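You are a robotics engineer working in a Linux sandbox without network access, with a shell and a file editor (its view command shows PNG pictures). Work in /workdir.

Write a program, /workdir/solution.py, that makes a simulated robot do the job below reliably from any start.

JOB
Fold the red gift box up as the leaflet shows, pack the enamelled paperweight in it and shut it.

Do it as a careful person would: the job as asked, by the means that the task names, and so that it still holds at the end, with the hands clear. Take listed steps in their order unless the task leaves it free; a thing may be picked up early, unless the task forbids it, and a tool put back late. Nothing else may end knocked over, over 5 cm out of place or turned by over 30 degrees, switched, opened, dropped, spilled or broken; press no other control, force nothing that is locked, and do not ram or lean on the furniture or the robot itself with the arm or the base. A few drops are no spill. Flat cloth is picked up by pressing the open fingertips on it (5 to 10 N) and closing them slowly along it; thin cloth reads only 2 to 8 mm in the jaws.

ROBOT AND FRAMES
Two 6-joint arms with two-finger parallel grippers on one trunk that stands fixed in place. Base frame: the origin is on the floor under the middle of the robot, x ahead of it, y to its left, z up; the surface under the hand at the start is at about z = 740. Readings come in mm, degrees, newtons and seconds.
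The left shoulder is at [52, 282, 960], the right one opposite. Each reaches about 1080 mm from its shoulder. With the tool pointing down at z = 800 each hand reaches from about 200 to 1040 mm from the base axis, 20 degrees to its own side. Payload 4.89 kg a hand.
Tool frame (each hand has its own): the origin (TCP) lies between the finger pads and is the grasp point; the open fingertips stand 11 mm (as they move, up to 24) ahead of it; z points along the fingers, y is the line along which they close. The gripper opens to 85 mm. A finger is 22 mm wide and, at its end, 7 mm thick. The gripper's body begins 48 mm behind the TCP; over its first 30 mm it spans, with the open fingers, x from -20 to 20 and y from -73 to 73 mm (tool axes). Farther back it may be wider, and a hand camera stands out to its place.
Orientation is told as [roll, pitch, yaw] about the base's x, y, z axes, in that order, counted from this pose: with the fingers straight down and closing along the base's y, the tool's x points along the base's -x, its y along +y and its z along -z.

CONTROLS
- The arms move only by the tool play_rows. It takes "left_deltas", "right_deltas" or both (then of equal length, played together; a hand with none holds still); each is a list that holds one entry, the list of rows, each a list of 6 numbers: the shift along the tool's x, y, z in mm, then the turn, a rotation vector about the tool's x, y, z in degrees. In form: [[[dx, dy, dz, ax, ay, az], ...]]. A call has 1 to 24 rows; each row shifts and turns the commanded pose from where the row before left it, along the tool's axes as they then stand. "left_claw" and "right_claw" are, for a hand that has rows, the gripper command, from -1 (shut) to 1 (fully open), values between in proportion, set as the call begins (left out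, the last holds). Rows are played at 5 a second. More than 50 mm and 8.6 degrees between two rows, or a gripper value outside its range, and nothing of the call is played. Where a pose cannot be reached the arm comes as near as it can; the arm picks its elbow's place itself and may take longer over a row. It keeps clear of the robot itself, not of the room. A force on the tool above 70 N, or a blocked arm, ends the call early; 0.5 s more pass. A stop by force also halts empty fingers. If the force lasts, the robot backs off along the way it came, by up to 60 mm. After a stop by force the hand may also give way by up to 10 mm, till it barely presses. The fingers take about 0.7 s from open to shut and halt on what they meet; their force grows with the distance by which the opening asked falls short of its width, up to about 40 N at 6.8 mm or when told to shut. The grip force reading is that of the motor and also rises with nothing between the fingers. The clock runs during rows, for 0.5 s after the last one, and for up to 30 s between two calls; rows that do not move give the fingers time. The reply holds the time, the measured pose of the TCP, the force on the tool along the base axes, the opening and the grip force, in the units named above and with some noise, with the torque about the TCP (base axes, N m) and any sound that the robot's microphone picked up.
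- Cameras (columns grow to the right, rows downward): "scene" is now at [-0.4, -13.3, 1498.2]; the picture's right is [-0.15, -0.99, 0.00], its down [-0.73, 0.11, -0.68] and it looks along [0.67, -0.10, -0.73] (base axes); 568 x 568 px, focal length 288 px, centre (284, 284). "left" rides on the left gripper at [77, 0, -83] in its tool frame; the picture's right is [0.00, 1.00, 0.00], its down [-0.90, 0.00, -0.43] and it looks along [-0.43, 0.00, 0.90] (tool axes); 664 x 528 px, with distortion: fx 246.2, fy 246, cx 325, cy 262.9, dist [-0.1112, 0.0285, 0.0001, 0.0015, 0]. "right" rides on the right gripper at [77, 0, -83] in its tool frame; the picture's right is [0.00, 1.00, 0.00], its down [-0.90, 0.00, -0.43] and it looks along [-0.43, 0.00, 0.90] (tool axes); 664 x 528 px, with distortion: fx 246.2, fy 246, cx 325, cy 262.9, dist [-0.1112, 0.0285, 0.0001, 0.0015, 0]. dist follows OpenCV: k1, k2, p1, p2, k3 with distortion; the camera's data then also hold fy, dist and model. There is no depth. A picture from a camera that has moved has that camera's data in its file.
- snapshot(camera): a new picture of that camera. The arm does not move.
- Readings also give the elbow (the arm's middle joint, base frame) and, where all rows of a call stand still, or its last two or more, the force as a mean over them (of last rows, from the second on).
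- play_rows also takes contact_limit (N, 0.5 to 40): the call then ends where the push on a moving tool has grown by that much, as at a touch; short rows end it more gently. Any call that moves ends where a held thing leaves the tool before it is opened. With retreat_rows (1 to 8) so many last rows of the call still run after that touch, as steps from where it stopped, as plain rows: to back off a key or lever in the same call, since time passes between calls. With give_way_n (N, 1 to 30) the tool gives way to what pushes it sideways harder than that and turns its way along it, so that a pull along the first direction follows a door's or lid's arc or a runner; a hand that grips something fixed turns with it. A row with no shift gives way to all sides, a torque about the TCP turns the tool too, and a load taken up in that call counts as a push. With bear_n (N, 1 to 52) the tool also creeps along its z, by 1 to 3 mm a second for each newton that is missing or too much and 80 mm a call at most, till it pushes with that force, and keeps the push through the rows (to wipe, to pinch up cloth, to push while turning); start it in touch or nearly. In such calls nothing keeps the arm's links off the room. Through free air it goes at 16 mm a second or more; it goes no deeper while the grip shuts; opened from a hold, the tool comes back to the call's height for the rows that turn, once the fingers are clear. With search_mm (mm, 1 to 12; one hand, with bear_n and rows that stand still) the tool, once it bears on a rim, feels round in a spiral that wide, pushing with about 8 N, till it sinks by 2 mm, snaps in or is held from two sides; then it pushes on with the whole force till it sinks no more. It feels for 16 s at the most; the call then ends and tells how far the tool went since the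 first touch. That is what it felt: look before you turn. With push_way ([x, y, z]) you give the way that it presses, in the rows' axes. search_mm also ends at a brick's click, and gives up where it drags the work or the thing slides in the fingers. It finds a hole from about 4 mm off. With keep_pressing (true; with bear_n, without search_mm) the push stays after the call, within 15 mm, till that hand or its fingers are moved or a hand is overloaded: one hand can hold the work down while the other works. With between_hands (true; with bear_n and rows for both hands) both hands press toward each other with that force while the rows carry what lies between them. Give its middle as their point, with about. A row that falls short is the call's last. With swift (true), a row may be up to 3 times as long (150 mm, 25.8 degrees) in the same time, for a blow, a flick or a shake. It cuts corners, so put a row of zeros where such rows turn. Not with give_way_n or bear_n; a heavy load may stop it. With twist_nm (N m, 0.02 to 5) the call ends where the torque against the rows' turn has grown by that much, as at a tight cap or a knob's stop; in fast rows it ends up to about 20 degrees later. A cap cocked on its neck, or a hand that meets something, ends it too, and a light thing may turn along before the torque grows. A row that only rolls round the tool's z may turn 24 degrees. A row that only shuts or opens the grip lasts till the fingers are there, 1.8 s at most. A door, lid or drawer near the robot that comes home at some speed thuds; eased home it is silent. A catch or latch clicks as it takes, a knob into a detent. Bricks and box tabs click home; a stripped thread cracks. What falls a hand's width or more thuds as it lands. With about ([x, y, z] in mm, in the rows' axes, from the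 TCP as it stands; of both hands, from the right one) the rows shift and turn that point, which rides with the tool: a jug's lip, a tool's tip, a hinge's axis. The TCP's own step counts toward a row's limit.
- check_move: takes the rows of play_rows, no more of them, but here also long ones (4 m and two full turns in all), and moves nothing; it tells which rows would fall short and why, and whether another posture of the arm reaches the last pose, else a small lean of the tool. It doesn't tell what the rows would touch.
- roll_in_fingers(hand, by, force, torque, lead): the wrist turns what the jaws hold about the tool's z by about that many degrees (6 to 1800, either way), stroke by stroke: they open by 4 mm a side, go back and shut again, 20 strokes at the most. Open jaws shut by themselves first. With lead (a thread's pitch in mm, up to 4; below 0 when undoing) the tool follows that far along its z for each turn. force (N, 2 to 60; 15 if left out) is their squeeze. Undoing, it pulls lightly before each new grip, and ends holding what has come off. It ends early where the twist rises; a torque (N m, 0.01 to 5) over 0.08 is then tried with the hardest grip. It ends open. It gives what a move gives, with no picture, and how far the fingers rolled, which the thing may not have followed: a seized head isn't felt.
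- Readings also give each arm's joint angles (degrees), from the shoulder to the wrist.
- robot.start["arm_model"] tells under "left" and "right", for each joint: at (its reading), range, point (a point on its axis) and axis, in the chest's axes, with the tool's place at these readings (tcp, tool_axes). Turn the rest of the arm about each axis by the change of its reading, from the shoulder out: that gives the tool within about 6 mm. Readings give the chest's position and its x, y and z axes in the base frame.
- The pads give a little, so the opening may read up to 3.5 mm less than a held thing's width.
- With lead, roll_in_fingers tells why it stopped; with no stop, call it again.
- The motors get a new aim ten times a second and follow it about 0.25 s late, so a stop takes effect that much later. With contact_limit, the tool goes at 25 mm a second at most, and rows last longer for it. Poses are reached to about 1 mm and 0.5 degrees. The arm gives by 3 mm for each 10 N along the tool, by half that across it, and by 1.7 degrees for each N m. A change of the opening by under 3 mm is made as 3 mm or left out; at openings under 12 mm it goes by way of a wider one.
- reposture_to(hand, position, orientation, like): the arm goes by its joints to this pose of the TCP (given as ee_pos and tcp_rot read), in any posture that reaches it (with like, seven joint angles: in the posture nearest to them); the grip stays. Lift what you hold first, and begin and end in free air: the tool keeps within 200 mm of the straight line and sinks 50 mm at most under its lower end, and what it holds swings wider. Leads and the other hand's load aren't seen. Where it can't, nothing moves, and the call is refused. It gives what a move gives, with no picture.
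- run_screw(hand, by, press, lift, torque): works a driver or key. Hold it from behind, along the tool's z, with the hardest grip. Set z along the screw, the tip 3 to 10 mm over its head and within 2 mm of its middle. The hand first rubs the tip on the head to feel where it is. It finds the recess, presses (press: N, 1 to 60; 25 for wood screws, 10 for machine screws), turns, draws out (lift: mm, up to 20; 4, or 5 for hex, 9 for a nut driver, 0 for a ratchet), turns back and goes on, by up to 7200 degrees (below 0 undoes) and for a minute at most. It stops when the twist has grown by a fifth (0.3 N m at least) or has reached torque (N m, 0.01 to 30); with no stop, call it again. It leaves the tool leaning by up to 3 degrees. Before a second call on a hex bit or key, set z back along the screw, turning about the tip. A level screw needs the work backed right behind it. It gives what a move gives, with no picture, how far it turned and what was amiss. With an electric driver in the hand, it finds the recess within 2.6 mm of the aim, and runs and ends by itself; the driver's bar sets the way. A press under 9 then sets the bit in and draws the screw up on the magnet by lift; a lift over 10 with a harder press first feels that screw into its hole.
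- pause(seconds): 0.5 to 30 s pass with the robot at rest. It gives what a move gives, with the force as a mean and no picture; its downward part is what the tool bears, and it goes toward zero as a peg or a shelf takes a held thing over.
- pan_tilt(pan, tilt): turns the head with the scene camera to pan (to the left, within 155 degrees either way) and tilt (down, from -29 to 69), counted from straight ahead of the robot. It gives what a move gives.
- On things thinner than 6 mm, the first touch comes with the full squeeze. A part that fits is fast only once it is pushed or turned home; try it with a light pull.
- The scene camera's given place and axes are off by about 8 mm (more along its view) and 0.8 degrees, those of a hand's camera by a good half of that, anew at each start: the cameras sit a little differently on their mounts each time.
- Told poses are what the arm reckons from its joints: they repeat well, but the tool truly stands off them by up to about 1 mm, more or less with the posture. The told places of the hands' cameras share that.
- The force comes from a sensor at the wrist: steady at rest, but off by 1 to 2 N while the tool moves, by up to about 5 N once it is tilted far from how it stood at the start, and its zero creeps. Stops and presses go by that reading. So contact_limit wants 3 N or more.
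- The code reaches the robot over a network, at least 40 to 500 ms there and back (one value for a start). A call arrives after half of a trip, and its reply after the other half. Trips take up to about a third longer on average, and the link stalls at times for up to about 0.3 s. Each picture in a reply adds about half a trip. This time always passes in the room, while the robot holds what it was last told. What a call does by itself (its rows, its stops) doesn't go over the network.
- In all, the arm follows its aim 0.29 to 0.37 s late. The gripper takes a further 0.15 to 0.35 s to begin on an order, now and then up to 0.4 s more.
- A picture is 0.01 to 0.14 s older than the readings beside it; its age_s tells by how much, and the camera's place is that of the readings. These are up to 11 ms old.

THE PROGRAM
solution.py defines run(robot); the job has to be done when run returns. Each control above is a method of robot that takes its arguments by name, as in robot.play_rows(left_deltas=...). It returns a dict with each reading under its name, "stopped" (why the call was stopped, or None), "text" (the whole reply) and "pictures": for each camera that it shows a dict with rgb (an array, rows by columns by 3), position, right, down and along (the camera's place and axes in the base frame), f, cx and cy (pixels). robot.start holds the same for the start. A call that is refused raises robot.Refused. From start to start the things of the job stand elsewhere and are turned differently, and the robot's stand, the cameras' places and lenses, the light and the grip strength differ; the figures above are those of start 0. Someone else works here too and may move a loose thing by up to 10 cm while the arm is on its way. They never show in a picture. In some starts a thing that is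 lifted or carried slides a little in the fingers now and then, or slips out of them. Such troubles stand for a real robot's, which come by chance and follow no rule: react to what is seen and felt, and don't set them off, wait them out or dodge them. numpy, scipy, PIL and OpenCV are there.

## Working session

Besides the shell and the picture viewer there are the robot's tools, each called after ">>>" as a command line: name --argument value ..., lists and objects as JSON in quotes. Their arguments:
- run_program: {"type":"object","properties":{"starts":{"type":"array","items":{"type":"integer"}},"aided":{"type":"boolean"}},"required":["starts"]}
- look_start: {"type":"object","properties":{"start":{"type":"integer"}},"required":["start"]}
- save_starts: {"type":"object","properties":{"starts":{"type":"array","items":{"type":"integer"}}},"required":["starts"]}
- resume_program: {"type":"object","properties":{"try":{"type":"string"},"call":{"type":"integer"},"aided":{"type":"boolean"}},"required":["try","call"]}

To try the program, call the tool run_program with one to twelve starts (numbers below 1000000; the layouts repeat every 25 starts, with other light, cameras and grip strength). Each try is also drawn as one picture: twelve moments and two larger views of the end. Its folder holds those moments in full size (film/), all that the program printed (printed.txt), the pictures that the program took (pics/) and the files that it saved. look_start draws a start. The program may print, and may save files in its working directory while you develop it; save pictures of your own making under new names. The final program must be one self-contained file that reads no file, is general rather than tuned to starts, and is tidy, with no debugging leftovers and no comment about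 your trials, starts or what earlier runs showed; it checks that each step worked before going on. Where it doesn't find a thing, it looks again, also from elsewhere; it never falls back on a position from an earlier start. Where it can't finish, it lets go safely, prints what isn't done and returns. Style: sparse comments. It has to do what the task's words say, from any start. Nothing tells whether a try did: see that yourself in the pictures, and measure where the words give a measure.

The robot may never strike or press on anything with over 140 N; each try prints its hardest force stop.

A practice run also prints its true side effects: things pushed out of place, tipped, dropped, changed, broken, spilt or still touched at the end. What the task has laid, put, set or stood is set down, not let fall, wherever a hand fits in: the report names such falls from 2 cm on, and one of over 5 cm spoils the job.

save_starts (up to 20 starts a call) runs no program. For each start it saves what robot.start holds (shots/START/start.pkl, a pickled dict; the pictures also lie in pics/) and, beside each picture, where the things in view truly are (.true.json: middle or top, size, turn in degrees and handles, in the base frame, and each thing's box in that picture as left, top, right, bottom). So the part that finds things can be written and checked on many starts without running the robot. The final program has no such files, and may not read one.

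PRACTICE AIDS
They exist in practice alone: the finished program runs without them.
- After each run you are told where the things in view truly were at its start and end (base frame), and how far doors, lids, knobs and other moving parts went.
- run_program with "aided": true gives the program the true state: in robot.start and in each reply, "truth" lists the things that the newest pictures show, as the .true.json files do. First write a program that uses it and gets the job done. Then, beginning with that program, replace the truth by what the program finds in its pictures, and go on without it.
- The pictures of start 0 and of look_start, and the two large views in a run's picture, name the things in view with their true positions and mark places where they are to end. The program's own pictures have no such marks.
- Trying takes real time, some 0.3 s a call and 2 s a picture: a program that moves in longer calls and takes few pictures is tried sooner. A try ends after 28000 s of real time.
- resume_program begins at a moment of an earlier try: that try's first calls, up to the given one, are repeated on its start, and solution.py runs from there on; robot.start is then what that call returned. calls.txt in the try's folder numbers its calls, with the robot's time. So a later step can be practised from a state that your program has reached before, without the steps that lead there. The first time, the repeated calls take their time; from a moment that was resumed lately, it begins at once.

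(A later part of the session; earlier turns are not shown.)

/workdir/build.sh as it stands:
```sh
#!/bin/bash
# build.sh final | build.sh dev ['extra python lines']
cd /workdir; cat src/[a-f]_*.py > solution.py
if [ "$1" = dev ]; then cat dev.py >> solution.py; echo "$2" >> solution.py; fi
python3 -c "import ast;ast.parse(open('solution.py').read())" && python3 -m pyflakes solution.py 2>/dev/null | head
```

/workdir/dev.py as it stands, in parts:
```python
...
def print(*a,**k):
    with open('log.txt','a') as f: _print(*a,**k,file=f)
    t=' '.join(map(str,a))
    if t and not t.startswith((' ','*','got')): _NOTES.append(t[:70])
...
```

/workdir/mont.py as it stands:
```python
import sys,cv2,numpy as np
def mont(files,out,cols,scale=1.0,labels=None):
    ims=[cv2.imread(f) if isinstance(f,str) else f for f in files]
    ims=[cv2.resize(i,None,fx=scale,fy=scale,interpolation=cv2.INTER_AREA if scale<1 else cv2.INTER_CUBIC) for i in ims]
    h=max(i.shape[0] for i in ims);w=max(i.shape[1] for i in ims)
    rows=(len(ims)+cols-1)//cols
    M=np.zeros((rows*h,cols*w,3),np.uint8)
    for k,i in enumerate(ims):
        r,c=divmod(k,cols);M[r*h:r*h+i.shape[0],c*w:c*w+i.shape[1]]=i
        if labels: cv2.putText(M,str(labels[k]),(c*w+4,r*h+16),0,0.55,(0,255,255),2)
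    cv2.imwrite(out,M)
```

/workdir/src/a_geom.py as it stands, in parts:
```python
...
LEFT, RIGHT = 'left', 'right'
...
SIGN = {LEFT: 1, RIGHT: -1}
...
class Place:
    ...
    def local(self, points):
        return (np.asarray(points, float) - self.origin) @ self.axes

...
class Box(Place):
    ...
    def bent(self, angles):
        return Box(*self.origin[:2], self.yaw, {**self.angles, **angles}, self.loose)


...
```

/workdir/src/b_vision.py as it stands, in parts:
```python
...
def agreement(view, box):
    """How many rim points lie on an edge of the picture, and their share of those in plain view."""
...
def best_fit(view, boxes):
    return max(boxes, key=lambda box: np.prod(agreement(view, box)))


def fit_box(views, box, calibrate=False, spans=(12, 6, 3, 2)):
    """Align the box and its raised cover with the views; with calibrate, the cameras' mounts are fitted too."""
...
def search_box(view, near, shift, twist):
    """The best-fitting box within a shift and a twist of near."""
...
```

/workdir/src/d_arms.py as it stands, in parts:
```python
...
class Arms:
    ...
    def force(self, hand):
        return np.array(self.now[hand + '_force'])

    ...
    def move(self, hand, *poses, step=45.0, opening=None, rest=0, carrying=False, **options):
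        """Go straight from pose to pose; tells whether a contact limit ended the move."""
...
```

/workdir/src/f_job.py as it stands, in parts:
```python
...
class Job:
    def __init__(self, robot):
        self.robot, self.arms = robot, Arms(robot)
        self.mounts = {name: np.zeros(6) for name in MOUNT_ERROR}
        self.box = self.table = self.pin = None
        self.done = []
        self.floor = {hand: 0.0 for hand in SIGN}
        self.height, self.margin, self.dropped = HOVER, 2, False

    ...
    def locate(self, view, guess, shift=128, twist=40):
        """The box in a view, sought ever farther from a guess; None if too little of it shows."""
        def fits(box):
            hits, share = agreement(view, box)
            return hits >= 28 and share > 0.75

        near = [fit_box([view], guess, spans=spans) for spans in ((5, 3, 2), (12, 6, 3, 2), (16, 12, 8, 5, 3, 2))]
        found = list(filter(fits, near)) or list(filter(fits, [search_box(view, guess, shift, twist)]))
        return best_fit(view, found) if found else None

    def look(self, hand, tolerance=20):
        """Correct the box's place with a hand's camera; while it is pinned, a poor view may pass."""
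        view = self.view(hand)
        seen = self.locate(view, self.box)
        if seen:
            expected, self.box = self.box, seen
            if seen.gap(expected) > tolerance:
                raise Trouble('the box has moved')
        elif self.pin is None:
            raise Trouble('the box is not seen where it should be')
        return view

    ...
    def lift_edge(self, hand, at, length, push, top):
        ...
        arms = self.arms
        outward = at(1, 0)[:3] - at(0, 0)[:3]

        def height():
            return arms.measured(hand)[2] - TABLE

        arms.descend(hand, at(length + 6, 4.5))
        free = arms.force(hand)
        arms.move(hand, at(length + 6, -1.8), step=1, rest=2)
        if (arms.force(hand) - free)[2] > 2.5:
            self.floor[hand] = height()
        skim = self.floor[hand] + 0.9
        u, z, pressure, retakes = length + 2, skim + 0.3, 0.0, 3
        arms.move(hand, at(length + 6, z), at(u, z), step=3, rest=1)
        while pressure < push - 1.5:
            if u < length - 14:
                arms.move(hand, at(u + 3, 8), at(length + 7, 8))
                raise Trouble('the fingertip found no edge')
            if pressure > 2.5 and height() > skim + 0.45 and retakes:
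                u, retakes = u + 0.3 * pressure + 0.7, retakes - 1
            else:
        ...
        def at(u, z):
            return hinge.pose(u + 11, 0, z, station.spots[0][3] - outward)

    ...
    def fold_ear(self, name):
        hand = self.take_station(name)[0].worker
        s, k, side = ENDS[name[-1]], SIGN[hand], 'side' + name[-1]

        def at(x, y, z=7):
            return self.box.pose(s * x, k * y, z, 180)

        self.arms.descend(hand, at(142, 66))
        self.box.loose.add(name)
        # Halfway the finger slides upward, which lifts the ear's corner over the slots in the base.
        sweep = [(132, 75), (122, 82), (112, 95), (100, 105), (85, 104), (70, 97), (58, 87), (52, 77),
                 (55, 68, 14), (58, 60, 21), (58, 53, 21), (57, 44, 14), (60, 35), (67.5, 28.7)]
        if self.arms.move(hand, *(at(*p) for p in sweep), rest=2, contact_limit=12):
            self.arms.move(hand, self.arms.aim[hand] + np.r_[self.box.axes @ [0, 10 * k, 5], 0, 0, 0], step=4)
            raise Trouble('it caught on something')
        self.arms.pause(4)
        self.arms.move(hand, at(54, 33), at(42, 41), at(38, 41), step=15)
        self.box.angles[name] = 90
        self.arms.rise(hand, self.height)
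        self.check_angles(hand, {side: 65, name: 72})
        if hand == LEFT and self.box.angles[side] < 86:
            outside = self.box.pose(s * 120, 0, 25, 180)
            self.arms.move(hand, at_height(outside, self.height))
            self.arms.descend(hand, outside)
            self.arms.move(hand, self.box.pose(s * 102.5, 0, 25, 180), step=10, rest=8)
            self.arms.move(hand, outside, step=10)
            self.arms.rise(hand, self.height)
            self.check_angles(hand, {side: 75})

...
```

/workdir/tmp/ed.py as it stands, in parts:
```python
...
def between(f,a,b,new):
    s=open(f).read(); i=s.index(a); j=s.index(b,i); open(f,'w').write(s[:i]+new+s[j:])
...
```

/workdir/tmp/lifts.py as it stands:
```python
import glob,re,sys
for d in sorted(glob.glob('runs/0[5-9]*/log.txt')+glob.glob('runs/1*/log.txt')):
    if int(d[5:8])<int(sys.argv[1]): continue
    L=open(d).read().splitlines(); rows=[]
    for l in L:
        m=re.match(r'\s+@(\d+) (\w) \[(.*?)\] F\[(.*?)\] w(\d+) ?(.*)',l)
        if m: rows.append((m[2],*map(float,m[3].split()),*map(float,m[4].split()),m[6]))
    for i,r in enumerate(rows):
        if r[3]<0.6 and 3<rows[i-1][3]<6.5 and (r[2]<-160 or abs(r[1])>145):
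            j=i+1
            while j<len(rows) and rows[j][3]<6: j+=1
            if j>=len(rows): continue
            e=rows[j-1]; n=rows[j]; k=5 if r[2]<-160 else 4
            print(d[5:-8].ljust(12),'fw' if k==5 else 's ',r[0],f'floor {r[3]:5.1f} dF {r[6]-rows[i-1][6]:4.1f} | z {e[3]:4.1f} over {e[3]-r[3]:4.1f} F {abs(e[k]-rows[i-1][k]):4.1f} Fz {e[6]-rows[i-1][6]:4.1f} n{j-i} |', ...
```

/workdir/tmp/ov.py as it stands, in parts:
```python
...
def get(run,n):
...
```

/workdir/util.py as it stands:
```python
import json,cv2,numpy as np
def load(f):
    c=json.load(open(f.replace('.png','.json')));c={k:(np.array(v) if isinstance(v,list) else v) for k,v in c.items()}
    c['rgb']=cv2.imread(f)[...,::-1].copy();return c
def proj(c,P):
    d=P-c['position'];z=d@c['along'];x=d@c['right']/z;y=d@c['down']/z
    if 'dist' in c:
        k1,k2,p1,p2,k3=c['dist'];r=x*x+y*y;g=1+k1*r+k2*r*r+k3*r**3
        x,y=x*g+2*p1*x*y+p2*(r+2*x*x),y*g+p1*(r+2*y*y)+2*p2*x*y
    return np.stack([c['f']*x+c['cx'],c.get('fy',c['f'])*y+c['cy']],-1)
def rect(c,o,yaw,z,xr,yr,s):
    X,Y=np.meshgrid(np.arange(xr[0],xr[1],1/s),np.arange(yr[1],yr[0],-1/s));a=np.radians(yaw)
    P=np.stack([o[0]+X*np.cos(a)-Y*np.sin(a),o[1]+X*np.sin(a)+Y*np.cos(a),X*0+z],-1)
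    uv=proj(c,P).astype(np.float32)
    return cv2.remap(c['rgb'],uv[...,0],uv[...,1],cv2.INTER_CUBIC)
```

View /workdir/tmp/a.png

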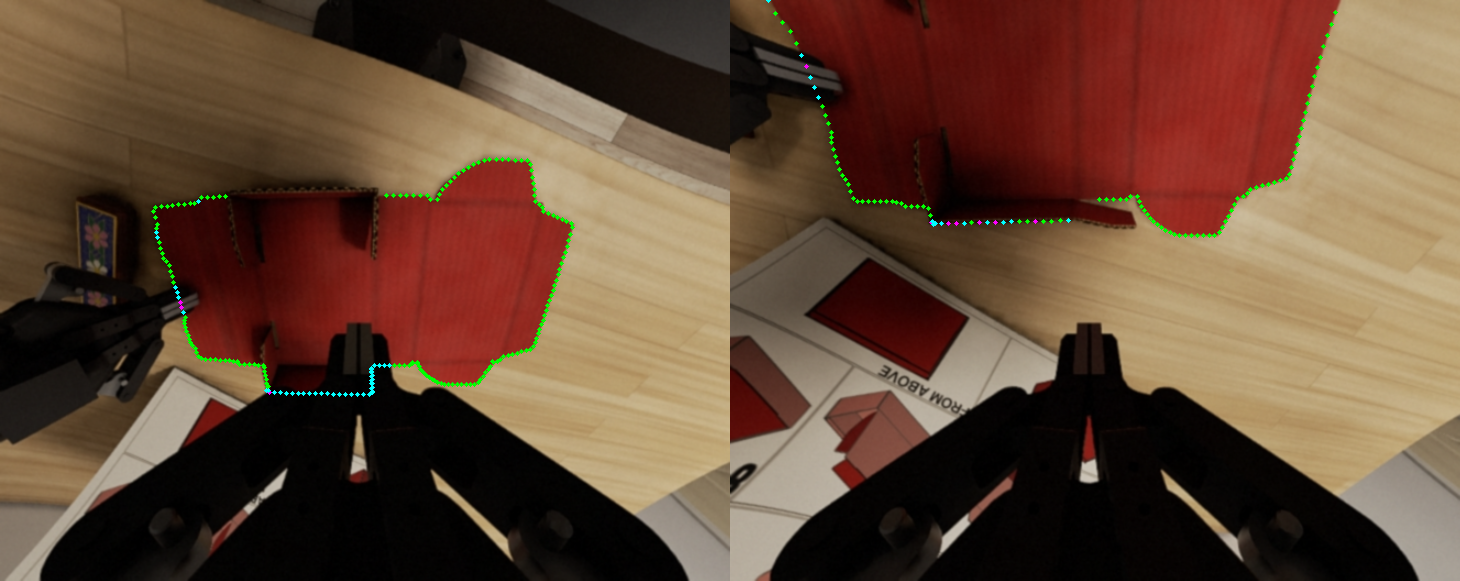

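```bash
cd /workdir && grep -h -o "est s[+-]=[0-9]* [fb]e[+-]=[0-9]* | true.*" runs/05[1-5]*/log.txt runs/070*/log.txt | python3 -c "
import sys,re
E=[];F=[]
for l in sys.stdin:
    m=re.match(r'est (s[+-])=(\d+) (\w+[+-])=(\d+)',l); t=dict(re.findall(r'(\S+)=(-?\d+)',l.split('| true')[1]))
    if m[1] in t and m[3] in t: E.append((int(m[2])-int(t[m[1]]),int(t[m[1]]),m[3])); F.append((int(m[4])-int(t[m[3]]),m[3]))
E.sort();F.sort();print(len(E),E[:8],E[-8:]); print(F[:8],F[-8:])"
cat > tmp/e8.py <<'EOF'
import sys; sys.path.insert(0,'tmp'); from ed import *
sub(F,'''        arms.move(hand, at(length + 6, -1.8), step=1, rest=2)
        if (arms.force(hand) - free)[2] > 2.5:
            self.floor[hand] = height()
        skim = self.floor[hand] + 0.9
''','''        for depth in (-1.8, -2.6, -3.4, -4.2):
            arms.move(hand, at(length + 6, depth), step=1, rest=2)
            if (arms.force(hand) - free)[2] > 2.5:
                break
        skim = height() + 0.8
''')
sub(F,"        self.floor = {hand: 0.0 for hand in SIGN}\n","")
sub(F,'''        if hand == LEFT and self.box.angles[side] < 86:
''','''        if hand == LEFT:
''')
between(F,"        near = [fit_box([view], guess, spans=spans)","    def look(self",'''        def trials():
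            yield [fit_box([view], guess, spans=spans) for spans in ((5, 3, 2), (12, 6, 3, 2), (16, 12, 8, 5, 3, 2))]
            searched = search_box(view, guess, shift, twist)
            yield [searched]
            sides = [side for side in ('side+', 'side-') if side in guess.angles]
            yield [fit_box([view], box.bent({side: angle}), spans=(5, 3, 2))
                   for box in (guess, searched) for side in sides for angle in (70, 76, 82, 88, 94)]

        for boxes in trials():
            if any(map(fits, boxes)):
                return best_fit(view, filter(fits, boxes))
        return None

''')
EOF
python3 tmp/e8.py; sed -n '/def locate/,/def look/p' src/f_job.py; python3 tmp/lifts.py 53 | grep "dF -0.1\|dF  1\." | cut -c1-60; grep -B3 -A9 " -1\.8\] F" runs/053_start13/log.txt | cut -c1-100 | head -30
```

```text
92 [(-4, 78, 'fe+'), (-4, 78, 'fe+'), (-4, 78, 'fe+'), (-4, 78, 'fe+'), (-4, 78, 'fe+'), (-4, 78, 'fe+'), (-4, 78, 'fe+'), (-4, 78, 'fe+')] [(2, 88, 'be-'), (2, 88, 'be-'), (2, 88, 'be-'), (2, 90, 'be-'), (2, 91, 'be-'), (3, 89, 'be-'), (3, 89, 'be-'), (10, 78, 'be-')]
[(-2, 'fe-'), (-2, 'fe-'), (-1, 'fe+'), (-1, 'fe+'), (-1, 'fe+'), (-1, 'fe+'), (-1, 'fe-'), (0, 'be+')] [(2, 'be-'), (2, 'be-'), (2, 'fe-'), (2, 'fe-'), (2, 'fe-'), (3, 'be-'), (3, 'be-'), (10, 'be+')]
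    def locate(self, view, guess, shift=128, twist=40):
        """The box in a view, sought ever farther from a guess; None if too little of it shows."""
        def fits(box):
            hits, share = agreement(view, box)
            return hits >= 28 and share > 0.75

        def trials():
            yield [fit_box([view], guess, spans=spans) for spans in ((5, 3, 2), (12, 6, 3, 2), (16, 12, 8, 5, 3, 2))]
            searched = search_box(view, guess, shift, twist)
            yield [searched]
            sides = [side for side in ('side+', 'side-') if side in guess.angles]
            yield [fit_box([view], box.bent({side: angle}), spans=(5, 3, 2))
                   for box in (guess, searched) for side in sides for angle in (70, 76, 82, 88, 94)]

        for boxes in trials():
            if any(map(fits, boxes)):
                return best_fit(view, filter(fits, boxes))
        return None

    def look(self, hand, tolerance=20):
053_start13  s  l floor  -1.8 dF -0.1 | z  0.5 over  2.3 F 1
055_start7   s  l floor  -0.7 dF  1.3 | z  1.8 over  2.5 F 1
070_start12  s  l floor  -0.2 dF  1.6 | z  0.9 over  1.1 F 1
      @67 l [-150.3   -0.6  129.3] F[ 0.2 -0.1 -0.2] w0 
      @69 l [-151.9    0.6   60.2] F[0.1 0.1 0.4] w0 
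      @70 l [-151.1    0.2    4.4] F[0.3 0.2 0.3] w0 
      @71 l [-152.1    0.4   -1.8] F[0.5 0.  0.2] w0 
      @72 l [-148.1    0.9    0.9] F[-0.1  0.2  0.2] w0 
      @73 l [-145.6    0.7    0.8] F[-0.5  0.3  0.1] w0 
      @74 l [-145.5    0.7    1. ] F[-3.9  0.4  0. ] w0 
      @75 l [-145.5    0.9   -0.2] F[-8.1  0.7  0.6] w0 
      @76 l [-145.4    0.9    0. ] F[-12.3   0.4   0.8] w0 
      @77 l [-145.1    0.8    0.7] F[-12.    0.7   0.1] w0 
      @78 l [-144.9    0.8    0.5] F[-14.6   0.8   0.6] w0 
      @79 l [-129.7    0.9   32.6] F[-10.9   2.1   7.7] w0 s-=49
      @80 l [-153.1    0.3   40.7] F[ 0.7 -0.   0.1] w0 s-=20
```

```bash
cd /workdir && cat > tmp/e9.py <<'EOF'
import sys; sys.path.insert(0,'tmp'); from ed import *
between(F,"        for depth in (-1.8, -2.6","        u, z, pressure, retakes",'''        skim = 0.7  # where the edge overhangs, no table is felt
        for depth in (-1.8, -2.6, -3.4):
            arms.move(hand, at(length + 6, depth), step=1, rest=2)
            if (arms.force(hand) - free)[2] > 2.5:
                skim = height() + 0.8
                break
''')
EOF
python3 tmp/e9.py; ./build.sh dev ""; cat > tmp/t20.py <<'EOF'
import sys,time; sys.path.insert(0,'/workdir/tmp'); sys.argv=['x']
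from ov import *
v,b,k,f=get('070_start12',207); j=Job.__new__(Job); t=time.time(); s=j.locate(v,b); print(time.time()-t,s and (s.angles,agreement(v,s),b.local(s.origin)))
EOF
python3 tmp/t20.py
```

```text
1.511049509048462 ({'side-': 76, 'front ear-': np.float64(93.0), 'back ear-': np.float64(93.0), 'side+': np.float64(87.0), 'front ear+': np.float64(93.0), 'back ear+': np.float64(102.0)}, (np.int64(101), np.float64(0.9711538461538461)), array([-0.43845934,  0.69723675,  0.        ]))
```

>>> run_program --starts '[12,21,22,23,24,3]' --aided true

```text
start 12: the program ran to its end; ended at 622 s after 343 calls; force stops 0; side effects: none; picture: runs/071_start12/film.png
truly, at the start (base frame, mm): red gift box middle [392.0, 5.0, 741.0], turned 17.0 degrees; enamelled paperweight middle [424.0, -205.0, 751.0], turned -6.0 degrees; red gift box inside top [392.0, 6.0, 743.0], turned 17.0 degrees; box leaflet middle [702.0, 27.0, 873.0], turned -109.0 degrees; red gift box right back ear middle [477.0, 113.0, 741.0], turned to 0.0 degrees (shut 90.0, open 0.0); red gift box right lid wing middle [444.0, 182.0, 741.0], turned to 0.0 degrees (shut 90.0, open 0.0); red gift box right side middle [500.0, 39.0, 741.0], turned to 0.0 degrees (shut 90.0, open 0.0); red gift box inner wall middle [430.0, -117.0, 741.0], turned to -0.0 degrees (shut 90.0, open 0.0); red gift box right front ear middle [524.0, -38.0, 741.0], turned to -0.0 degrees (shut 90.0, open 0.0); red gift box back wall middle [369.0, 80.0, 741.0], turned to -0.0 degrees (shut 90.0, open 0.0); red gift box wall top middle [423.0, -94.0, 741.0], turned to -0.0 degrees (shut 90.0, open 0.0); red gift box lid middle [347.0, 149.0, 741.0], turned to -0.0 degrees (shut 90.0, open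 0.0); red gift box lid flap middle [327.0, 215.0, 741.0], turned to 0.0 degrees (shut 90.0, open 0.0); red gift box front wall middle [416.0, -70.0, 741.0], turned to -0.0 degrees (shut 90.0, open 0.0)
truly, at the end (base frame, mm): red gift box middle [395.0, 24.0, 741.0], turned 19.0 degrees; enamelled paperweight middle [424.0, -205.0, 751.0], turned -6.0 degrees; red gift box inside top [395.0, 26.0, 743.0], turned 19.0 degrees; red gift box lid flap middle [336.0, 197.0, 845.0], turned to 0.1 degrees (shut 90.0, open 0.0); red gift box right lid wing middle [450.0, 182.0, 803.0], turned to 0.4 degrees (shut 90.0, open 0.0); red gift box lid middle [353.0, 147.0, 802.0], turned to 0.3 degrees (shut 90.0, open 0.0); red gift box left lid wing middle [256.0, 116.0, 803.0], turned to 0.4 degrees (shut 90.0, open 0.0); red gift box right back ear middle [442.0, 96.0, 763.0], turned to 90.9 degrees (shut 90.0, open 0.0); red gift box back wall middle [372.0, 94.0, 755.0], turned to 39.2 degrees (shut 90.0, open 0.0); red gift box right side middle [482.0, 54.0, 763.0], turned to 88.8 degrees (shut 90.0, open 0.0); red gift box wall top middle [413.0, -26.0, 785.0], turned to 84.0 degrees (shut 90.0, open 0.0); red gift box left back ear middle [315.0, 53.0, 763.0], turned to 90.6 degrees (shut 90.0, open 0.0); red gift box front wall middle [414.0, -29.0, 763.0], turned to 89.3 degrees (shut 90.0, open 0.0)
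truly, parts that move: red gift box right back ear turns from 90 (shut) to 0 (open) degrees: 0 at the start, -27.9 to 158.3 on the way, 90.9 at the end; red gift box right lid wing turns from 90 (shut) to 0 (open) degrees: 0 at the start, 0 to 0.4 on the way, 0.4 at the end; red gift box right side turns from 90 (shut) to 0 (open) degrees: 0 at the start, 0 to 146.4 on the way, 88.8 at the end; red gift box inner wall turns from 90 (shut) to 0 (open) degrees: -0 at the start, -0.8 to 108.7 on the way, 95 at the end; red gift box right front ear turns from 90 (shut) to 0 (open) degrees: -0 at the start, -27.9 to 158.9 on the way, 89.5 at the end; red gift box back wall turns from 90 (shut) to 0 (open) degrees: -0 at the start, -0.1 to 83.3 on the way, 39.2 at the end; red gift box wall top turns from 90 (shut) to 0 (open) degrees: -0 at the start, -0.5 to 98.4 on the way, 84 at the end; red gift box lid turns from 90 (shut) to 0 (open) degrees: -0 at the start, -0.1 to 2.8 on the way, 0.3 at the end
back wall: right hand out of reach, approached as far as the arm can:  | back wall: right hand out of reach, approached as far as the arm can:  | back wall: right hand out of reach, approached as far as the arm can:  | back wall: right hand out of reach, approached as far as the arm can:  | back wall: right hand out of reach, approached as far as the arm can:  | Not done: back wall, wing+, wing-, flap, pack, shut
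fw=89 wt=84 iw=95 bw=39 s+=89 fe+=90 be+=91 s-=90 fe-=90 be-=91

start 21: the program ran to its end; ended at 1102 s after 598 calls; force stops 0; side effects: none; picture: runs/071_start21/film.png
truly, at the start (base frame, mm): red gift box middle [860.0, 49.0, 741.0], turned 129.0 degrees; enamelled paperweight middle [837.0, -332.0, 751.0], turned 128.0 degrees; red gift box inside top [859.0, 48.0, 743.0], turned 129.0 degrees; red gift box right lid wing middle [676.0, 32.0, 741.0], turned to 0.0 degrees (shut 90.0, open 0.0); red gift box right back ear middle [729.0, 88.0, 741.0], turned to 0.0 degrees (shut 90.0, open 0.0); red gift box left lid wing middle [805.0, -127.0, 741.0], turned to 0.0 degrees (shut 90.0, open 0.0); red gift box lid flap middle [689.0, -89.0, 741.0], turned to 0.0 degrees (shut 90.0, open 0.0); red gift box right side middle [789.0, 137.0, 741.0], turned to 0.0 degrees (shut 90.0, open 0.0); red gift box lid middle [743.0, -46.0, 741.0], turned to -0.0 degrees (shut 90.0, open 0.0)
truly, at the end (base frame, mm): red gift box middle [737.0, 49.0, 741.0], turned -7.0 degrees; enamelled paperweight middle [738.0, 50.0, 754.0], turned 174.0 degrees; red gift box inside top [738.0, 50.0, 743.0], turned -7.0 degrees
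truly, parts that move: red gift box right lid wing turns from 90 (shut) to 0 (open) degrees: 0 at the start, -0.1 to 152 on the way, 87.5 at the end; red gift box right back ear turns from 90 (shut) to 0 (open) degrees: 0 at the start, -27.9 to 155.3 on the way, 89.3 at the end; red gift box left lid wing turns from 90 (shut) to 0 (open) degrees: 0 at the start, -0.2 to 159.5 on the way, 92.2 at the end; red gift box lid flap turns from 90 (shut) to 0 (open) degrees: 0 at the start, -3.9 to 107.9 on the way, 87.1 at the end; red gift box right side turns from 90 (shut) to 0 (open) degrees: 0 at the start, 0 to 146.3 on the way, 89.8 at the end; red gift box lid turns from 90 (shut) to 0 (open) degrees: -0 at the start, -2.9 to 92.2 on the way, 92.2 at the end; red gift box back wall turns from 90 (shut) to 0 (open) degrees: -0 at the start, -0.1 to 90.6 on the way, 87 at the end; red gift box front wall turns from 90 (shut) to 0 (open) degrees: -0 at the start, -0.1 to 90.7 on the way, 89.3 at the end
side-: the edge slipped off the fingertip | side-: the fingertip found no edge | side-: the edge slipped off the fingertip | side-: the edge slipped off the fingertip
fw=89 wt=82 iw=96 bw=87 l=92 fl=87 s+=90 fe+=90 be+=89 w+=88 s-=90 fe-=90 be-=89 w-=92

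start 22: the program ran to its end; ended at 840 s after 435 calls; force stops 0; side effects: none; picture: runs/071_start22/film.png
truly, at the start (base frame, mm): red gift box middle [743.0, -82.0, 741.0], turned -174.0 degrees; enamelled paperweight middle [684.0, -392.0, 751.0], turned 135.0 degrees; red gift box inside top [743.0, -83.0, 743.0], turned -174.0 degrees; red gift box right front ear middle [622.0, -14.0, 741.0], turned to -0.0 degrees (shut 90.0, open 0.0); red gift box right lid wing middle [658.0, -246.0, 741.0], turned to 0.0 degrees (shut 90.0, open 0.0); red gift box inner wall middle [730.0, 45.0, 741.0], turned to -0.0 degrees (shut 90.0, open 0.0); red gift box wall top middle [732.0, 21.0, 741.0], turned to -0.0 degrees (shut 90.0, open 0.0); red gift box right side middle [631.0, -94.0, 741.0], turned to 0.0 degrees (shut 90.0, open 0.0); red gift box front wall middle [735.0, -4.0, 741.0], turned to -0.0 degrees (shut 90.0, open 0.0); red gift box lid flap middle [767.0, -300.0, 741.0], turned to 0.0 degrees (shut 90.0, open 0.0); red gift box right back ear middle [639.0, -171.0, 741.0], turned to 0.0 degrees (shut 90.0, open 0.0); red gift box lid middle [759.0, -232.0, 741.0], turned to -0.0 degrees (shut 90.0, open 0.0); red gift box back wall middle [752.0, -160.0, 741.0], turned to -0.0 degrees (shut 90.0, open 0.0)
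truly, at the end (base frame, mm): red gift box middle [688.0, -32.0, 741.0], turned -1.0 degrees; enamelled paperweight middle [690.0, -32.0, 754.0], turned -179.0 degrees; red gift box inside top [688.0, -30.0, 743.0], turned -1.0 degrees
truly, parts that move: red gift box right front ear turns from 90 (shut) to 0 (open) degrees: -0 at the start, -25.6 to 154.5 on the way, 89.5 at the end; red gift box right lid wing turns from 90 (shut) to 0 (open) degrees: 0 at the start, -0.4 to 164.5 on the way, 95.5 at the end; red gift box inner wall turns from 90 (shut) to 0 (open) degrees: -0 at the start, -0.9 to 108.8 on the way, 94.4 at the end; red gift box wall top turns from 90 (shut) to 0 (open) degrees: -0 at the start, -0.5 to 98.3 on the way, 84.6 at the end; red gift box right side turns from 90 (shut) to 0 (open) degrees: 0 at the start, 0 to 145.2 on the way, 89.2 at the end; red gift box front wall turns from 90 (shut) to 0 (open) degrees: -0 at the start, -0.1 to 90.6 on the way, 89.3 at the end; red gift box lid flap turns from 90 (shut) to 0 (open) degrees: 0 at the start, -3.1 to 102.9 on the way, 86.8 at the end; red gift box right back ear turns from 90 (shut) to 0 (open) degrees: 0 at the start, -25.6 to 156.8 on the way, 89.3 at the end

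fw=89 wt=85 iw=94 bw=87 l=93 fl=87 s+=89 fe+=90 be+=89 w+=96 s-=90 fe-=90 be-=89 w-=92

start 23: the program ran to its end; ended at 787 s after 429 calls; force stops 0; side effects: none; picture: runs/071_start23/film.png
truly, at the start (base frame, mm): red gift box middle [753.0, 86.0, 741.0], turned 33.0 degrees; enamelled paperweight middle [682.0, -225.0, 751.0], turned -107.0 degrees; red gift box inside top [752.0, 87.0, 743.0], turned 33.0 degrees; red gift box right lid wing middle [755.0, 271.0, 741.0], turned to 0.0 degrees (shut 90.0, open 0.0); red gift box lid middle [670.0, 213.0, 741.0], turned to -0.0 degrees (shut 90.0, open 0.0); red gift box lid flap middle [633.0, 270.0, 741.0], turned to 0.0 degrees (shut 90.0, open 0.0); red gift box right back ear middle [805.0, 212.0, 741.0], turned to 0.0 degrees (shut 90.0, open 0.0); red gift box back wall middle [710.0, 152.0, 741.0], turned to -0.0 degrees (shut 90.0, open 0.0); red gift box left lid wing middle [583.0, 159.0, 741.0], turned to 0.0 degrees (shut 90.0, open 0.0); red gift box right side middle [848.0, 147.0, 741.0], turned to 0.0 degrees (shut 90.0, open 0.0); red gift box left back ear middle [616.0, 90.0, 741.0], turned to 0.0 degrees (shut 90.0, open 0.0); red gift box right front ear middle [891.0, 80.0, 741.0], turned to -0.0 degrees (shut 90.0, open 0.0); red gift box left side middle [658.0, 24.0, 741.0], turned to 0.0 degrees (shut 90.0, open 0.0); red gift box front wall middle [795.0, 20.0, 741.0], turned to -0.0 degrees (shut 90.0, open 0.0); red gift box wall top middle [809.0, -1.0, 741.0], turned to -0.0 degrees (shut 90.0, open 0.0); red gift box inner wall middle [822.0, -21.0, 741.0], turned to -0.0 degrees (shut 90.0, open 0.0)
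truly, at the end (base frame, mm): red gift box middle [683.0, 50.0, 741.0], turned 2.0 degrees; enamelled paperweight middle [686.0, 53.0, 754.0], turned -177.0 degrees; red gift box inside top [683.0, 52.0, 743.0], turned 2.0 degrees; red gift box left back ear middle [614.0, 102.0, 763.0], turned to 89.3 degrees (shut 90.0, open 0.0)
truly, parts that move: red gift box right lid wing turns from 90 (shut) to 0 (open) degrees: 0 at the start, 0 to 155.7 on the way, 87.5 at the end; red gift box lid turns from 90 (shut) to 0 (open) degrees: -0 at the start, -2.6 to 92.5 on the way, 92.5 at the end; red gift box lid flap turns from 90 (shut) to 0 (open) degrees: 0 at the start, -6.1 to 100.9 on the way, 86.8 at the end; red gift box right back ear turns from 90 (shut) to 0 (open) degrees: 0 at the start, -26.8 to 155 on the way, 89.3 at the end; red gift box back wall turns from 90 (shut) to 0 (open) degrees: -0 at the start, -0.1 to 90.7 on the way, 87 at the end; red gift box left lid wing turns from 90 (shut) to 0 (open) degrees: 0 at the start, -0.7 to 160.1 on the way, 92.3 at the end; red gift box right side turns from 90 (shut) to 0 (open) degrees: 0 at the start, 0 to 145.6 on the way, 90 at the end; red gift box left back ear turns from 90 (shut) to 0 (open) degrees: 0 at the start, -39.9 to 156.3 on the way, 89.3 at the end

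fw=89 wt=82 iw=97 bw=87 l=92 fl=87 s+=90 fe+=90 be+=89 w+=88 s-=90 fe-=90 be-=89 w-=92

start 24: the program ran to its end; ended at 859 s after 463 calls; force stops 0; side effects: none; picture: runs/071_start24/film.png
truly, at the start (base frame, mm): red gift box middle [767.0, 109.0, 741.0], turned -118.0 degrees; enamelled paperweight middle [823.0, -263.0, 751.0], turned 164.0 degrees; red gift box inside top [769.0, 108.0, 743.0], turned -118.0 degrees; red gift box inner wall middle [655.0, 169.0, 741.0], turned to -0.0 degrees (shut 90.0, open 0.0); red gift box left front ear middle [749.0, 247.0, 741.0], turned to -0.0 degrees (shut 90.0, open 0.0); red gift box wall top middle [676.0, 158.0, 741.0], turned to -0.0 degrees (shut 90.0, open 0.0); red gift box front wall middle [698.0, 146.0, 741.0], turned to -0.0 degrees (shut 90.0, open 0.0); red gift box left side middle [820.0, 209.0, 741.0], turned to 0.0 degrees (shut 90.0, open 0.0); red gift box right front ear middle [643.0, 47.0, 741.0], turned to -0.0 degrees (shut 90.0, open 0.0); red gift box left back ear middle [889.0, 172.0, 741.0], turned to 0.0 degrees (shut 90.0, open 0.0); red gift box right side middle [714.0, 9.0, 741.0], turned to 0.0 degrees (shut 90.0, open 0.0); red gift box back wall middle [836.0, 72.0, 741.0], turned to -0.0 degrees (shut 90.0, open 0.0)
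truly, at the end (base frame, mm): red gift box middle [709.0, 6.0, 741.0], turned -2.0 degrees; enamelled paperweight middle [707.0, 6.0, 754.0], turned 178.0 degrees; red gift box inside top [709.0, 8.0, 743.0], turned -2.0 degrees
truly, parts that move: red gift box inner wall turns from 90 (shut) to 0 (open) degrees: -0 at the start, -0 to 109.5 on the way, 97.5 at the end; red gift box left front ear turns from 90 (shut) to 0 (open) degrees: -0 at the start, -27.9 to 155.3 on the way, 89.5 at the end; red gift box wall top turns from 90 (shut) to 0 (open) degrees: -0 at the start, -0.5 to 98.5 on the way, 81.4 at the end; red gift box front wall turns from 90 (shut) to 0 (open) degrees: -0 at the start, -0 to 90.7 on the way, 89.4 at the end; red gift box left side turns from 90 (shut) to 0 (open) degrees: 0 at the start, 0 to 146.4 on the way, 89.5 at the end; red gift box right front ear turns from 90 (shut) to 0 (open) degrees: -0 at the start, -29.5 to 156.1 on the way, 89.5 at the end; red gift box left back ear turns from 90 (shut) to 0 (open) degrees: 0 at the start, -27.9 to 155.8 on the way, 89.3 at the end; red gift box right side turns from 90 (shut) to 0 (open) degrees: 0 at the start, 0 to 146.9 on the way, 89 at the end
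side-: the edge slipped off the fingertip
fw=89 wt=81 iw=98 bw=87 l=93 fl=87 s+=89 fe+=90 be+=90 w+=92 s-=90 fe-=90 be-=89 w-=92

start 3: the program ran to its end; ended at 803 s after 433 calls; force stops 0; side effects: none; picture: runs/071_start3/film.png
truly, at the start (base frame, mm): red gift box middle [755.0, -94.0, 741.0], turned 10.0 degrees; enamelled paperweight middle [799.0, -370.0, 751.0], turned -147.0 degrees; red gift box inside top [755.0, -93.0, 743.0], turned 10.0 degrees; red gift box left front ear middle [657.0, -193.0, 741.0], turned to -0.0 degrees (shut 90.0, open 0.0); red gift box left lid wing middle [628.0, 40.0, 741.0], turned to 0.0 degrees (shut 90.0, open 0.0); red gift box left side middle [643.0, -114.0, 741.0], turned to 0.0 degrees (shut 90.0, open 0.0); red gift box inner wall middle [777.0, -220.0, 741.0], turned to -0.0 degrees (shut 90.0, open 0.0); red gift box lid flap middle [717.0, 122.0, 741.0], turned to 0.0 degrees (shut 90.0, open 0.0); red gift box wall top middle [772.0, -196.0, 741.0], turned to -0.0 degrees (shut 90.0, open 0.0); red gift box front wall middle [768.0, -172.0, 741.0], turned to -0.0 degrees (shut 90.0, open 0.0); red gift box left back ear middle [630.0, -37.0, 741.0], turned to 0.0 degrees (shut 90.0, open 0.0); red gift box lid middle [729.0, 55.0, 741.0], turned to -0.0 degrees (shut 90.0, open 0.0); red gift box back wall middle [741.0, -17.0, 741.0], turned to -0.0 degrees (shut 90.0, open 0.0); red gift box right lid wing middle [830.0, 75.0, 741.0], turned to 0.0 degrees (shut 90.0, open 0.0); red gift box right front ear middle [880.0, -154.0, 741.0], turned to -0.0 degrees (shut 90.0, open 0.0)
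truly, at the end (base frame, mm): red gift box middle [683.0, -27.0, 741.0], turned -1.0 degrees; enamelled paperweight middle [683.0, -28.0, 754.0], turned -180.0 degrees; red gift box inside top [683.0, -26.0, 743.0], turned -1.0 degrees
truly, parts that move: red gift box left front ear turns from 90 (shut) to 0 (open) degrees: -0 at the start, -27.9 to 155.3 on the way, 89.5 at the end; red gift box left lid wing turns from 90 (shut) to 0 (open) degrees: 0 at the start, -0.4 to 160.7 on the way, 92.9 at the end; red gift box left side turns from 90 (shut) to 0 (open) degrees: 0 at the start, 0 to 146.4 on the way, 89.8 at the end; red gift box inner wall turns from 90 (shut) to 0 (open) degrees: -0 at the start, -0.9 to 109.5 on the way, 95.8 at the end; red gift box lid flap turns from 90 (shut) to 0 (open) degrees: 0 at the start, -1.7 to 102.5 on the way, 87.3 at the end; red gift box wall top turns from 90 (shut) to 0 (open) degrees: -0 at the start, -0.5 to 98.3 on the way, 83.2 at the end; red gift box front wall turns from 90 (shut) to 0 (open) degrees: -0 at the start, -0 to 90.7 on the way, 89.3 at the end; red gift box left back ear turns from 90 (shut) to 0 (open) degrees: 0 at the start, -27.9 to 157 on the way, 89.3 at the end

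fw=89 wt=83 iw=96 bw=87 l=92 fl=87 s+=89 fe+=90 be+=89 w+=94 s-=90 fe-=90 be-=89 w-=93
```

```bash
cd /workdir && d=runs/071_start12; grep -v "^      @" $d/log.txt | sed 's/| true.*//' | cut -c1-330 | sed -n '/front wall/,$p' | head -24; grep -m1 -B14 "out of reach" $d/log.txt | grep "@" | cut -c1-110; python3 tmp/lifts.py 71 | cut -c1-100
```

```text
* front wall [331.2-421] box[396.   4.]18 est fw=90 
     l187:140/0.98 d1 err[ 0.4 -0.1]0.3 ; r194:98/0.93 d1 err[-0.2  0.4]0.4 ; r229:81/0.86 d2 err[ 1.2 -0.2]0.5
* back wall [420.7-445] box[395.   4.]17 est  
     r236:111/0.97 d2 err[ 0.1 -0.6]0.3
back wall: right hand out of reach, approached as far as the arm can: row 19 (row 19: the arm would meet the other arm; short by 7.0 mm and 5.0 degrees)
   survey [395.  11.] 18 err[ 2.  -0.7]0.5
* back wall [464.2-487] box[394.  11.]18 est  
     r260:76/1.00 d1 err[ 1.1 -0.7]0.4
back wall: right hand out of reach, approached as far as the arm can: row 19 (row 19: the arm would meet the other arm; short by 7.0 mm and 5.0 degrees)
   survey [396.  14.] 18 err[ 1.8 -1.4]0.4
* back wall [504.9-527] box[395.  14.]18 est  
     r283:75/1.00 d1 err[ 0.9 -1.3]0.2
back wall: right hand out of reach, approached as far as the arm can: row 18 (row 18: the arm would meet the other arm; short by 3.0 mm and 3.0 degrees)
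   survey [396.  19.] 19 err[ 2.  -0.7]0.6
* back wall [544.8-567] box[395.  18.]19 est  
     r306:75/1.00 d2 err[ 0.9 -0.9]0.4
back wall: right hand out of reach, approached as far as the arm can: row 18 (row 18: the arm would meet the other arm; short by 4.0 mm and 3.0 degrees)
   survey [395.  22.] 19 err[ 1.3 -0.4]0.6
* back wall [585.2-607] box[395.  21.]19 est  
     r329:77/1.00 d1 err[ 0.8 -0.9]0.4
back wall: right hand out of reach, approached as far as the arm can: row 18 (row 18: the arm would meet the other arm; short by 5.0 mm and 4.0 degrees)
Not done: back wall, wing+, wing-, flap, pack, shut
      @227 r [ -0.5 -52.6  61.8] F[-0.2  0.1  0. ] w0 
      @228 r [  0.2 -53.2 130.5] F[ 0.1 -0.3 -0.2] w0 
      @231 l [ -1.2  27.3 115.3] F[-0.5 -0.3 -0.2] w0 
      @232 l [ -1.5  27.2 130.5] F[-0.3 -0.7 -0.4] w0 
      @234 l [179.7 458.7 149.9] F[-1.3 -0.3  0.3] w0 
      @235 r [  0.5 -19.2 130.4] F[-0.3 -0.7  0.6] w0 
      @238 r [-92.7 -36.5  59.4] F[0.8 0.6 1. ] w30 
      @239 r [-90.9   4.5  16.1] F[1.4 0.3 1.3] w30 
      @240 r [-90.8   4.5  16.2] F[1.7 0.5 1.3] w3 
      @241 r [-91.8  68.3  56.3] F[ 1.1 -3.5  2.7] w3 bw=82 l=3
071_start12  s  l floor  -0.1 dF  4.2 | z  0.8 over  0.9 F 14.4 Fz  2.8 n6 | s-=46
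071_start12  s  l floor   0.0 dF  3.4 | z  1.1 over  1.1 F 15.1 Fz  0.4 n12 | s+=46
071_start12  fw r floor  -0.7 dF  2.1 | z  0.0 over  0.7 F 12.6 Fz  1.2 n9 | fw=2 wt=34 iw=15
071_start21  s  l floor  -1.2 dF  2.1 | z -0.4 over  0.8 F 13.8 Fz  3.4 n7 | s+=48
071_start21  s  l floor  -1.7 dF -0.4 | z  0.2 over  1.9 F 14.3 Fz -0.4 n9 | SLIP
071_start21  s  l floor  -1.5 dF  0.6 | z  0.9 over  2.4 F  0.7 Fz  1.3 n13 | SLIP
071_start21  s  l floor  -1.9 dF  0.1 | z -0.3 over  1.6 F 14.8 Fz  1.9 n9 | s-=0
071_start21  s  l floor  -2.5 dF -0.1 | z  0.1 over  2.6 F 13.6 Fz  0.4 n9 | s-=2
071_start21  s  l floor  -2.5 dF  0.4 | z -0.2 over  2.3 F 14.2 Fz  0.9 n8 | s-=47
071_start21  fw r floor  -0.2 dF  2.8 | z  0.6 over  0.8 F 12.5 Fz -0.9 n6 | fw=3 wt=33 iw=15
071_start22  s  l floor   0.0 dF  2.8 | z  0.8 over  0.8 F 14.4 Fz  3.0 n7 | s+=48
071_start22  s  l floor   0.2 dF  3.7 | z  0.7 over  0.5 F 15.0 Fz  2.1 n7 | s-=46
071_start22  fw r floor  -0.2 dF  2.9 | z  0.5 over  0.7 F 13.3 Fz  1.0 n8 | fw=2 wt=33 iw=15
071_start23  s  r floor   0.4 dF  5.2 | z  1.5 over  1.1 F 13.9 Fz  3.5 n5 | s-=47
071_start23  s  l floor  -0.2 dF  4.7 | z  1.2 over  1.4 F 16.3 Fz -0.4 n16 | s+=48
071_start23  fw r floor   0.3 dF  3.6 | z  1.8 over  1.5 F 11.9 Fz  2.3 n7 | wt=35 iw=15
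071_start24  s  r floor   0.2 dF  5.4 | z  1.1 over  0.9 F 15.3 Fz  5.0 n6 | s+=46
071_start24  s  l floor  -2.0 dF  0.3 | z  0.7 over  2.7 F 16.1 Fz  3.2 n12 | SLIP
071_start24  s  l floor  -1.4 dF -0.1 | z  0.4 over  1.8 F 15.2 Fz  0.6 n10 | s-=49
071_start24  fw r floor  -0.1 dF  3.1 | z  0.9 over  1.0 F 12.8 Fz  1.4 n7 | wt=34 iw=16
071_start3   s  l floor  -0.3 dF  2.0 | z  1.0 over  1.3 F 16.3 Fz  3.7 n7 | s-=46
071_start3   s  r floor  -0.5 dF  3.1 | z  0.4 over  0.9 F 15.7 Fz  0.3 n15 | s+=48
071_start3   fw r floor  -0.3 dF  3.1 | z  0.3 over  0.6 F 11.6 Fz  0.4 n5 | fw=3 wt=31 iw=15
```

```bash
cd /workdir && d=runs/071_start21; sed -n '1,/side+ \[/p' $d/log.txt | head -3 | cut -c1-200; grep -v "^      @" $d/log.txt | sed 's/| true.*//' | cut -c1-200 | head -34; grep -m1 -B24 "edge slipped" $d/log.txt | grep "@" | cut -c1-110
```

```text
      @8 l [ 82.4   5.6 128.9] F[-0.6 -0.3  0.6] w85 pw[ 837. -332.  751.]
      @10 l [  6.2  51.8 140.7] F[ 0.3 -0.5  0.3] w85 
      @13 l [-22.9 126.4 159.9] F[-0.  -1.1  0.3] w85 
   calib {'scene': [-5.7, 4.1, -13.9, -0.5, -1.1, -0.7], 'left': [-0.9, 2.5, 8.9, -0.5, 0.1, -0.1], 'right': [-0.2, -1.2, -3.1, -0.3, 0.3, 0.1]} err[ 1.  -1.3]-0.1 edge 646
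* find [0.0-49] box[860.  51.]129 est  
   slide [860.  51.]129 -> [824.  30.]129       @32 l [  2.9  69.2 131.8] F[-1.6  0.6  0.7] w0 
got [822.  28.]130
* side+ [48.8-130] box[822.  26.]130 est s+=88 
     l33:191/0.98 d1 err[ 2.  -1.3]0.0 ; l42:188/0.98 d5 err[ 1.5 -1.4]-0.2 ; r47:171/0.96 d2 err[0.4 0.6]-0.3 ; l55:150/0.97 d1 err[ 0.4 -0.2]-0.1 ; l72:115/0.96 d1 err[0.7 0.3]-0.1
   carry [822.  26.]130 -> [728.  50.]-10       @75 r [-23.4   1.7 130. ] F[-2.1  0.6  2.2] w0 
got [726.  50.]-10
* side- [129.6-215] box[728.  50.]-10 est  
     l79:117/0.94 d1 err[ 0.5 -1.3]0.1 ; l88:98/0.92 d2 err[-1.7  0.3]-0.4 ; r93:131/0.96 d1 err[-0.9 -0.4]-0.1 ; l101:146/0.97 d1 err[-0.3  0.6]-0.1
side-: the edge slipped off the fingertip
   survey [729.  49.] -10 err[0.5 0.3]-0.1
* side- [231.8-277] box[728.  49.]-10 est  
     r131:90/0.97 d1 err[-0.  -0.1]0.0 ; l139:99/0.99 d1 err[-0.7  0.5]-0.3
side-: the fingertip found no edge
   survey [729.  49.] -10 err[0.1 0.2]-0.1
* side- [294.3-338] box[729.  49.]-10 est  
     r173:90/0.96 d1 err[-0.4 -0.2]0.1 ; l181:101/0.98 d2 err[-0.6  1. ]-0.1
side-: the edge slipped off the fingertip
   survey [730.  48.] -10 err[0.3 0.1]-0.1
* side- [355.6-400] box[730.  49.]-10 est  
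     r211:93/0.96 d1 err[-0.  -0.4]0.0 ; l219:99/0.98 d2 err[-0.2  0.7]-0.2
side-: the edge slipped off the fingertip
   survey [732.  48.] -10 err[0.6 0.4]0.1
* side- [416.4-481] box[733.  48.]-10 est s-=88 
     r249:90/0.97 d1 err[-0.4 -0.2]0.2 ; l257:100/0.98 d2 err[-0.3  0.7]-0.1 ; l275:110/0.97 d2 err[0.2 0.6]-0.1
* front ear+ [481.2-529] box[732.  49.]-10 est s+=75 fe+=92 
     l283:132/0.99 d2 err[0.1 2.3]-0.1 ; r291:94/0.99 d2 err[-0.7  1.1]0.2 ; r299:158/0.99 d0 err[-0.7  1.4]0.2
* front ear- [528.7-553] box[733.  49.]-10 est s-=80 fe-=93 
     r302:104/0.98 d0 err[-0.8  1.3]0.2 ; r310:140/0.98 d0 err[-0.5  1. ]0.2
* back ear+ [553.2-612] box[733.  50.]-10 est s+=87 be+=92 
     r317:178/0.99 d2 err[-1.  -0.6]0.1 ; l325:106/0.95 d2 err[-0.4  1. ]0.1 ; l333:183/1.00 d1 err[0.1 1.2]0.0 ; l341:97/0.98 d1 err[0.1 1.6]0.2
* back ear- [612.5-649] box[733.  49.]-10 est s-=90 be-=92 
     l344:126/0.95 d2 err[0.3 0. ]0.1 ; l352:177/1.00 d1 err[0.5 0.7]0.1 ; l360:133/0.97 d1 err[-0.   0.6]-0.1
      @90 l [-350.3  276.8  147.7] F[0.  0.4 0. ] w30 
      @92 r [ 24.7  -1.  128.3] F[ 1.2 -0.9  2.3] w0 
      @94 r [25.9  0.6 60. ] F[ 1.7 -1.6  2.2] w0 
      @95 r [26.9  0.4 16.1] F[ 1.3 -0.6  2.3] w0 
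      @96 r [24.6  0.2  9.3] F[ 2.  -1.   2.3] w0 
      @97 r [24.6  0.3  7.1] F[-8.3 -6.1 35. ] w0 
      @98 r [24.7  0.3  7. ] F[-3.3  0.5 39.3] w0 
      @100 l [-151.6    0.1  131.5] F[-0.2 -0.1 -0.1] w0 
      @102 l [-151.5    0.    59.1] F[-0.1  0.5  0.8] w0 
      @103 l [-151.7    0.2    3.3] F[-0.2 -0.1  1.1] w0 
      @104 l [-151.3    0.5   -1.7] F[-0.4  0.6  0.7] w0 
      @105 l [-151.2    0.2   -2.8] F[-0.2  0.5  0.5] w0 
      @106 l [-151.2    0.2   -2.8] F[-0.6  0.8  0.4] w0 
      @107 l [-147.2    0.7    0.7] F[-0.3  0.1  0.4] w0 
      @108 l [-145.1    0.5    1.2] F[-0.4 -0.2 -0.4] w0 
      @109 l [-144.6    0.4    0.7] F[-3.1  0.2  0.4] w0 
      @110 l [-144.9    0.3    0. ] F[-10.2   0.2   0.7] w0 
      @111 l [-144.7    0.2   -0.1] F[-12.3   0.9   1.4] w0 
      @112 l [-144.5    0.2    0.2] F[-14.5   0.4   0.7] w0 
      @113 l [-126.4    0.3   30.5] F[-0.4  0.   0.2] w0 
      @114 l [-152.     1.1   41.2] F[-0.2  0.4  0.1] w0 
```

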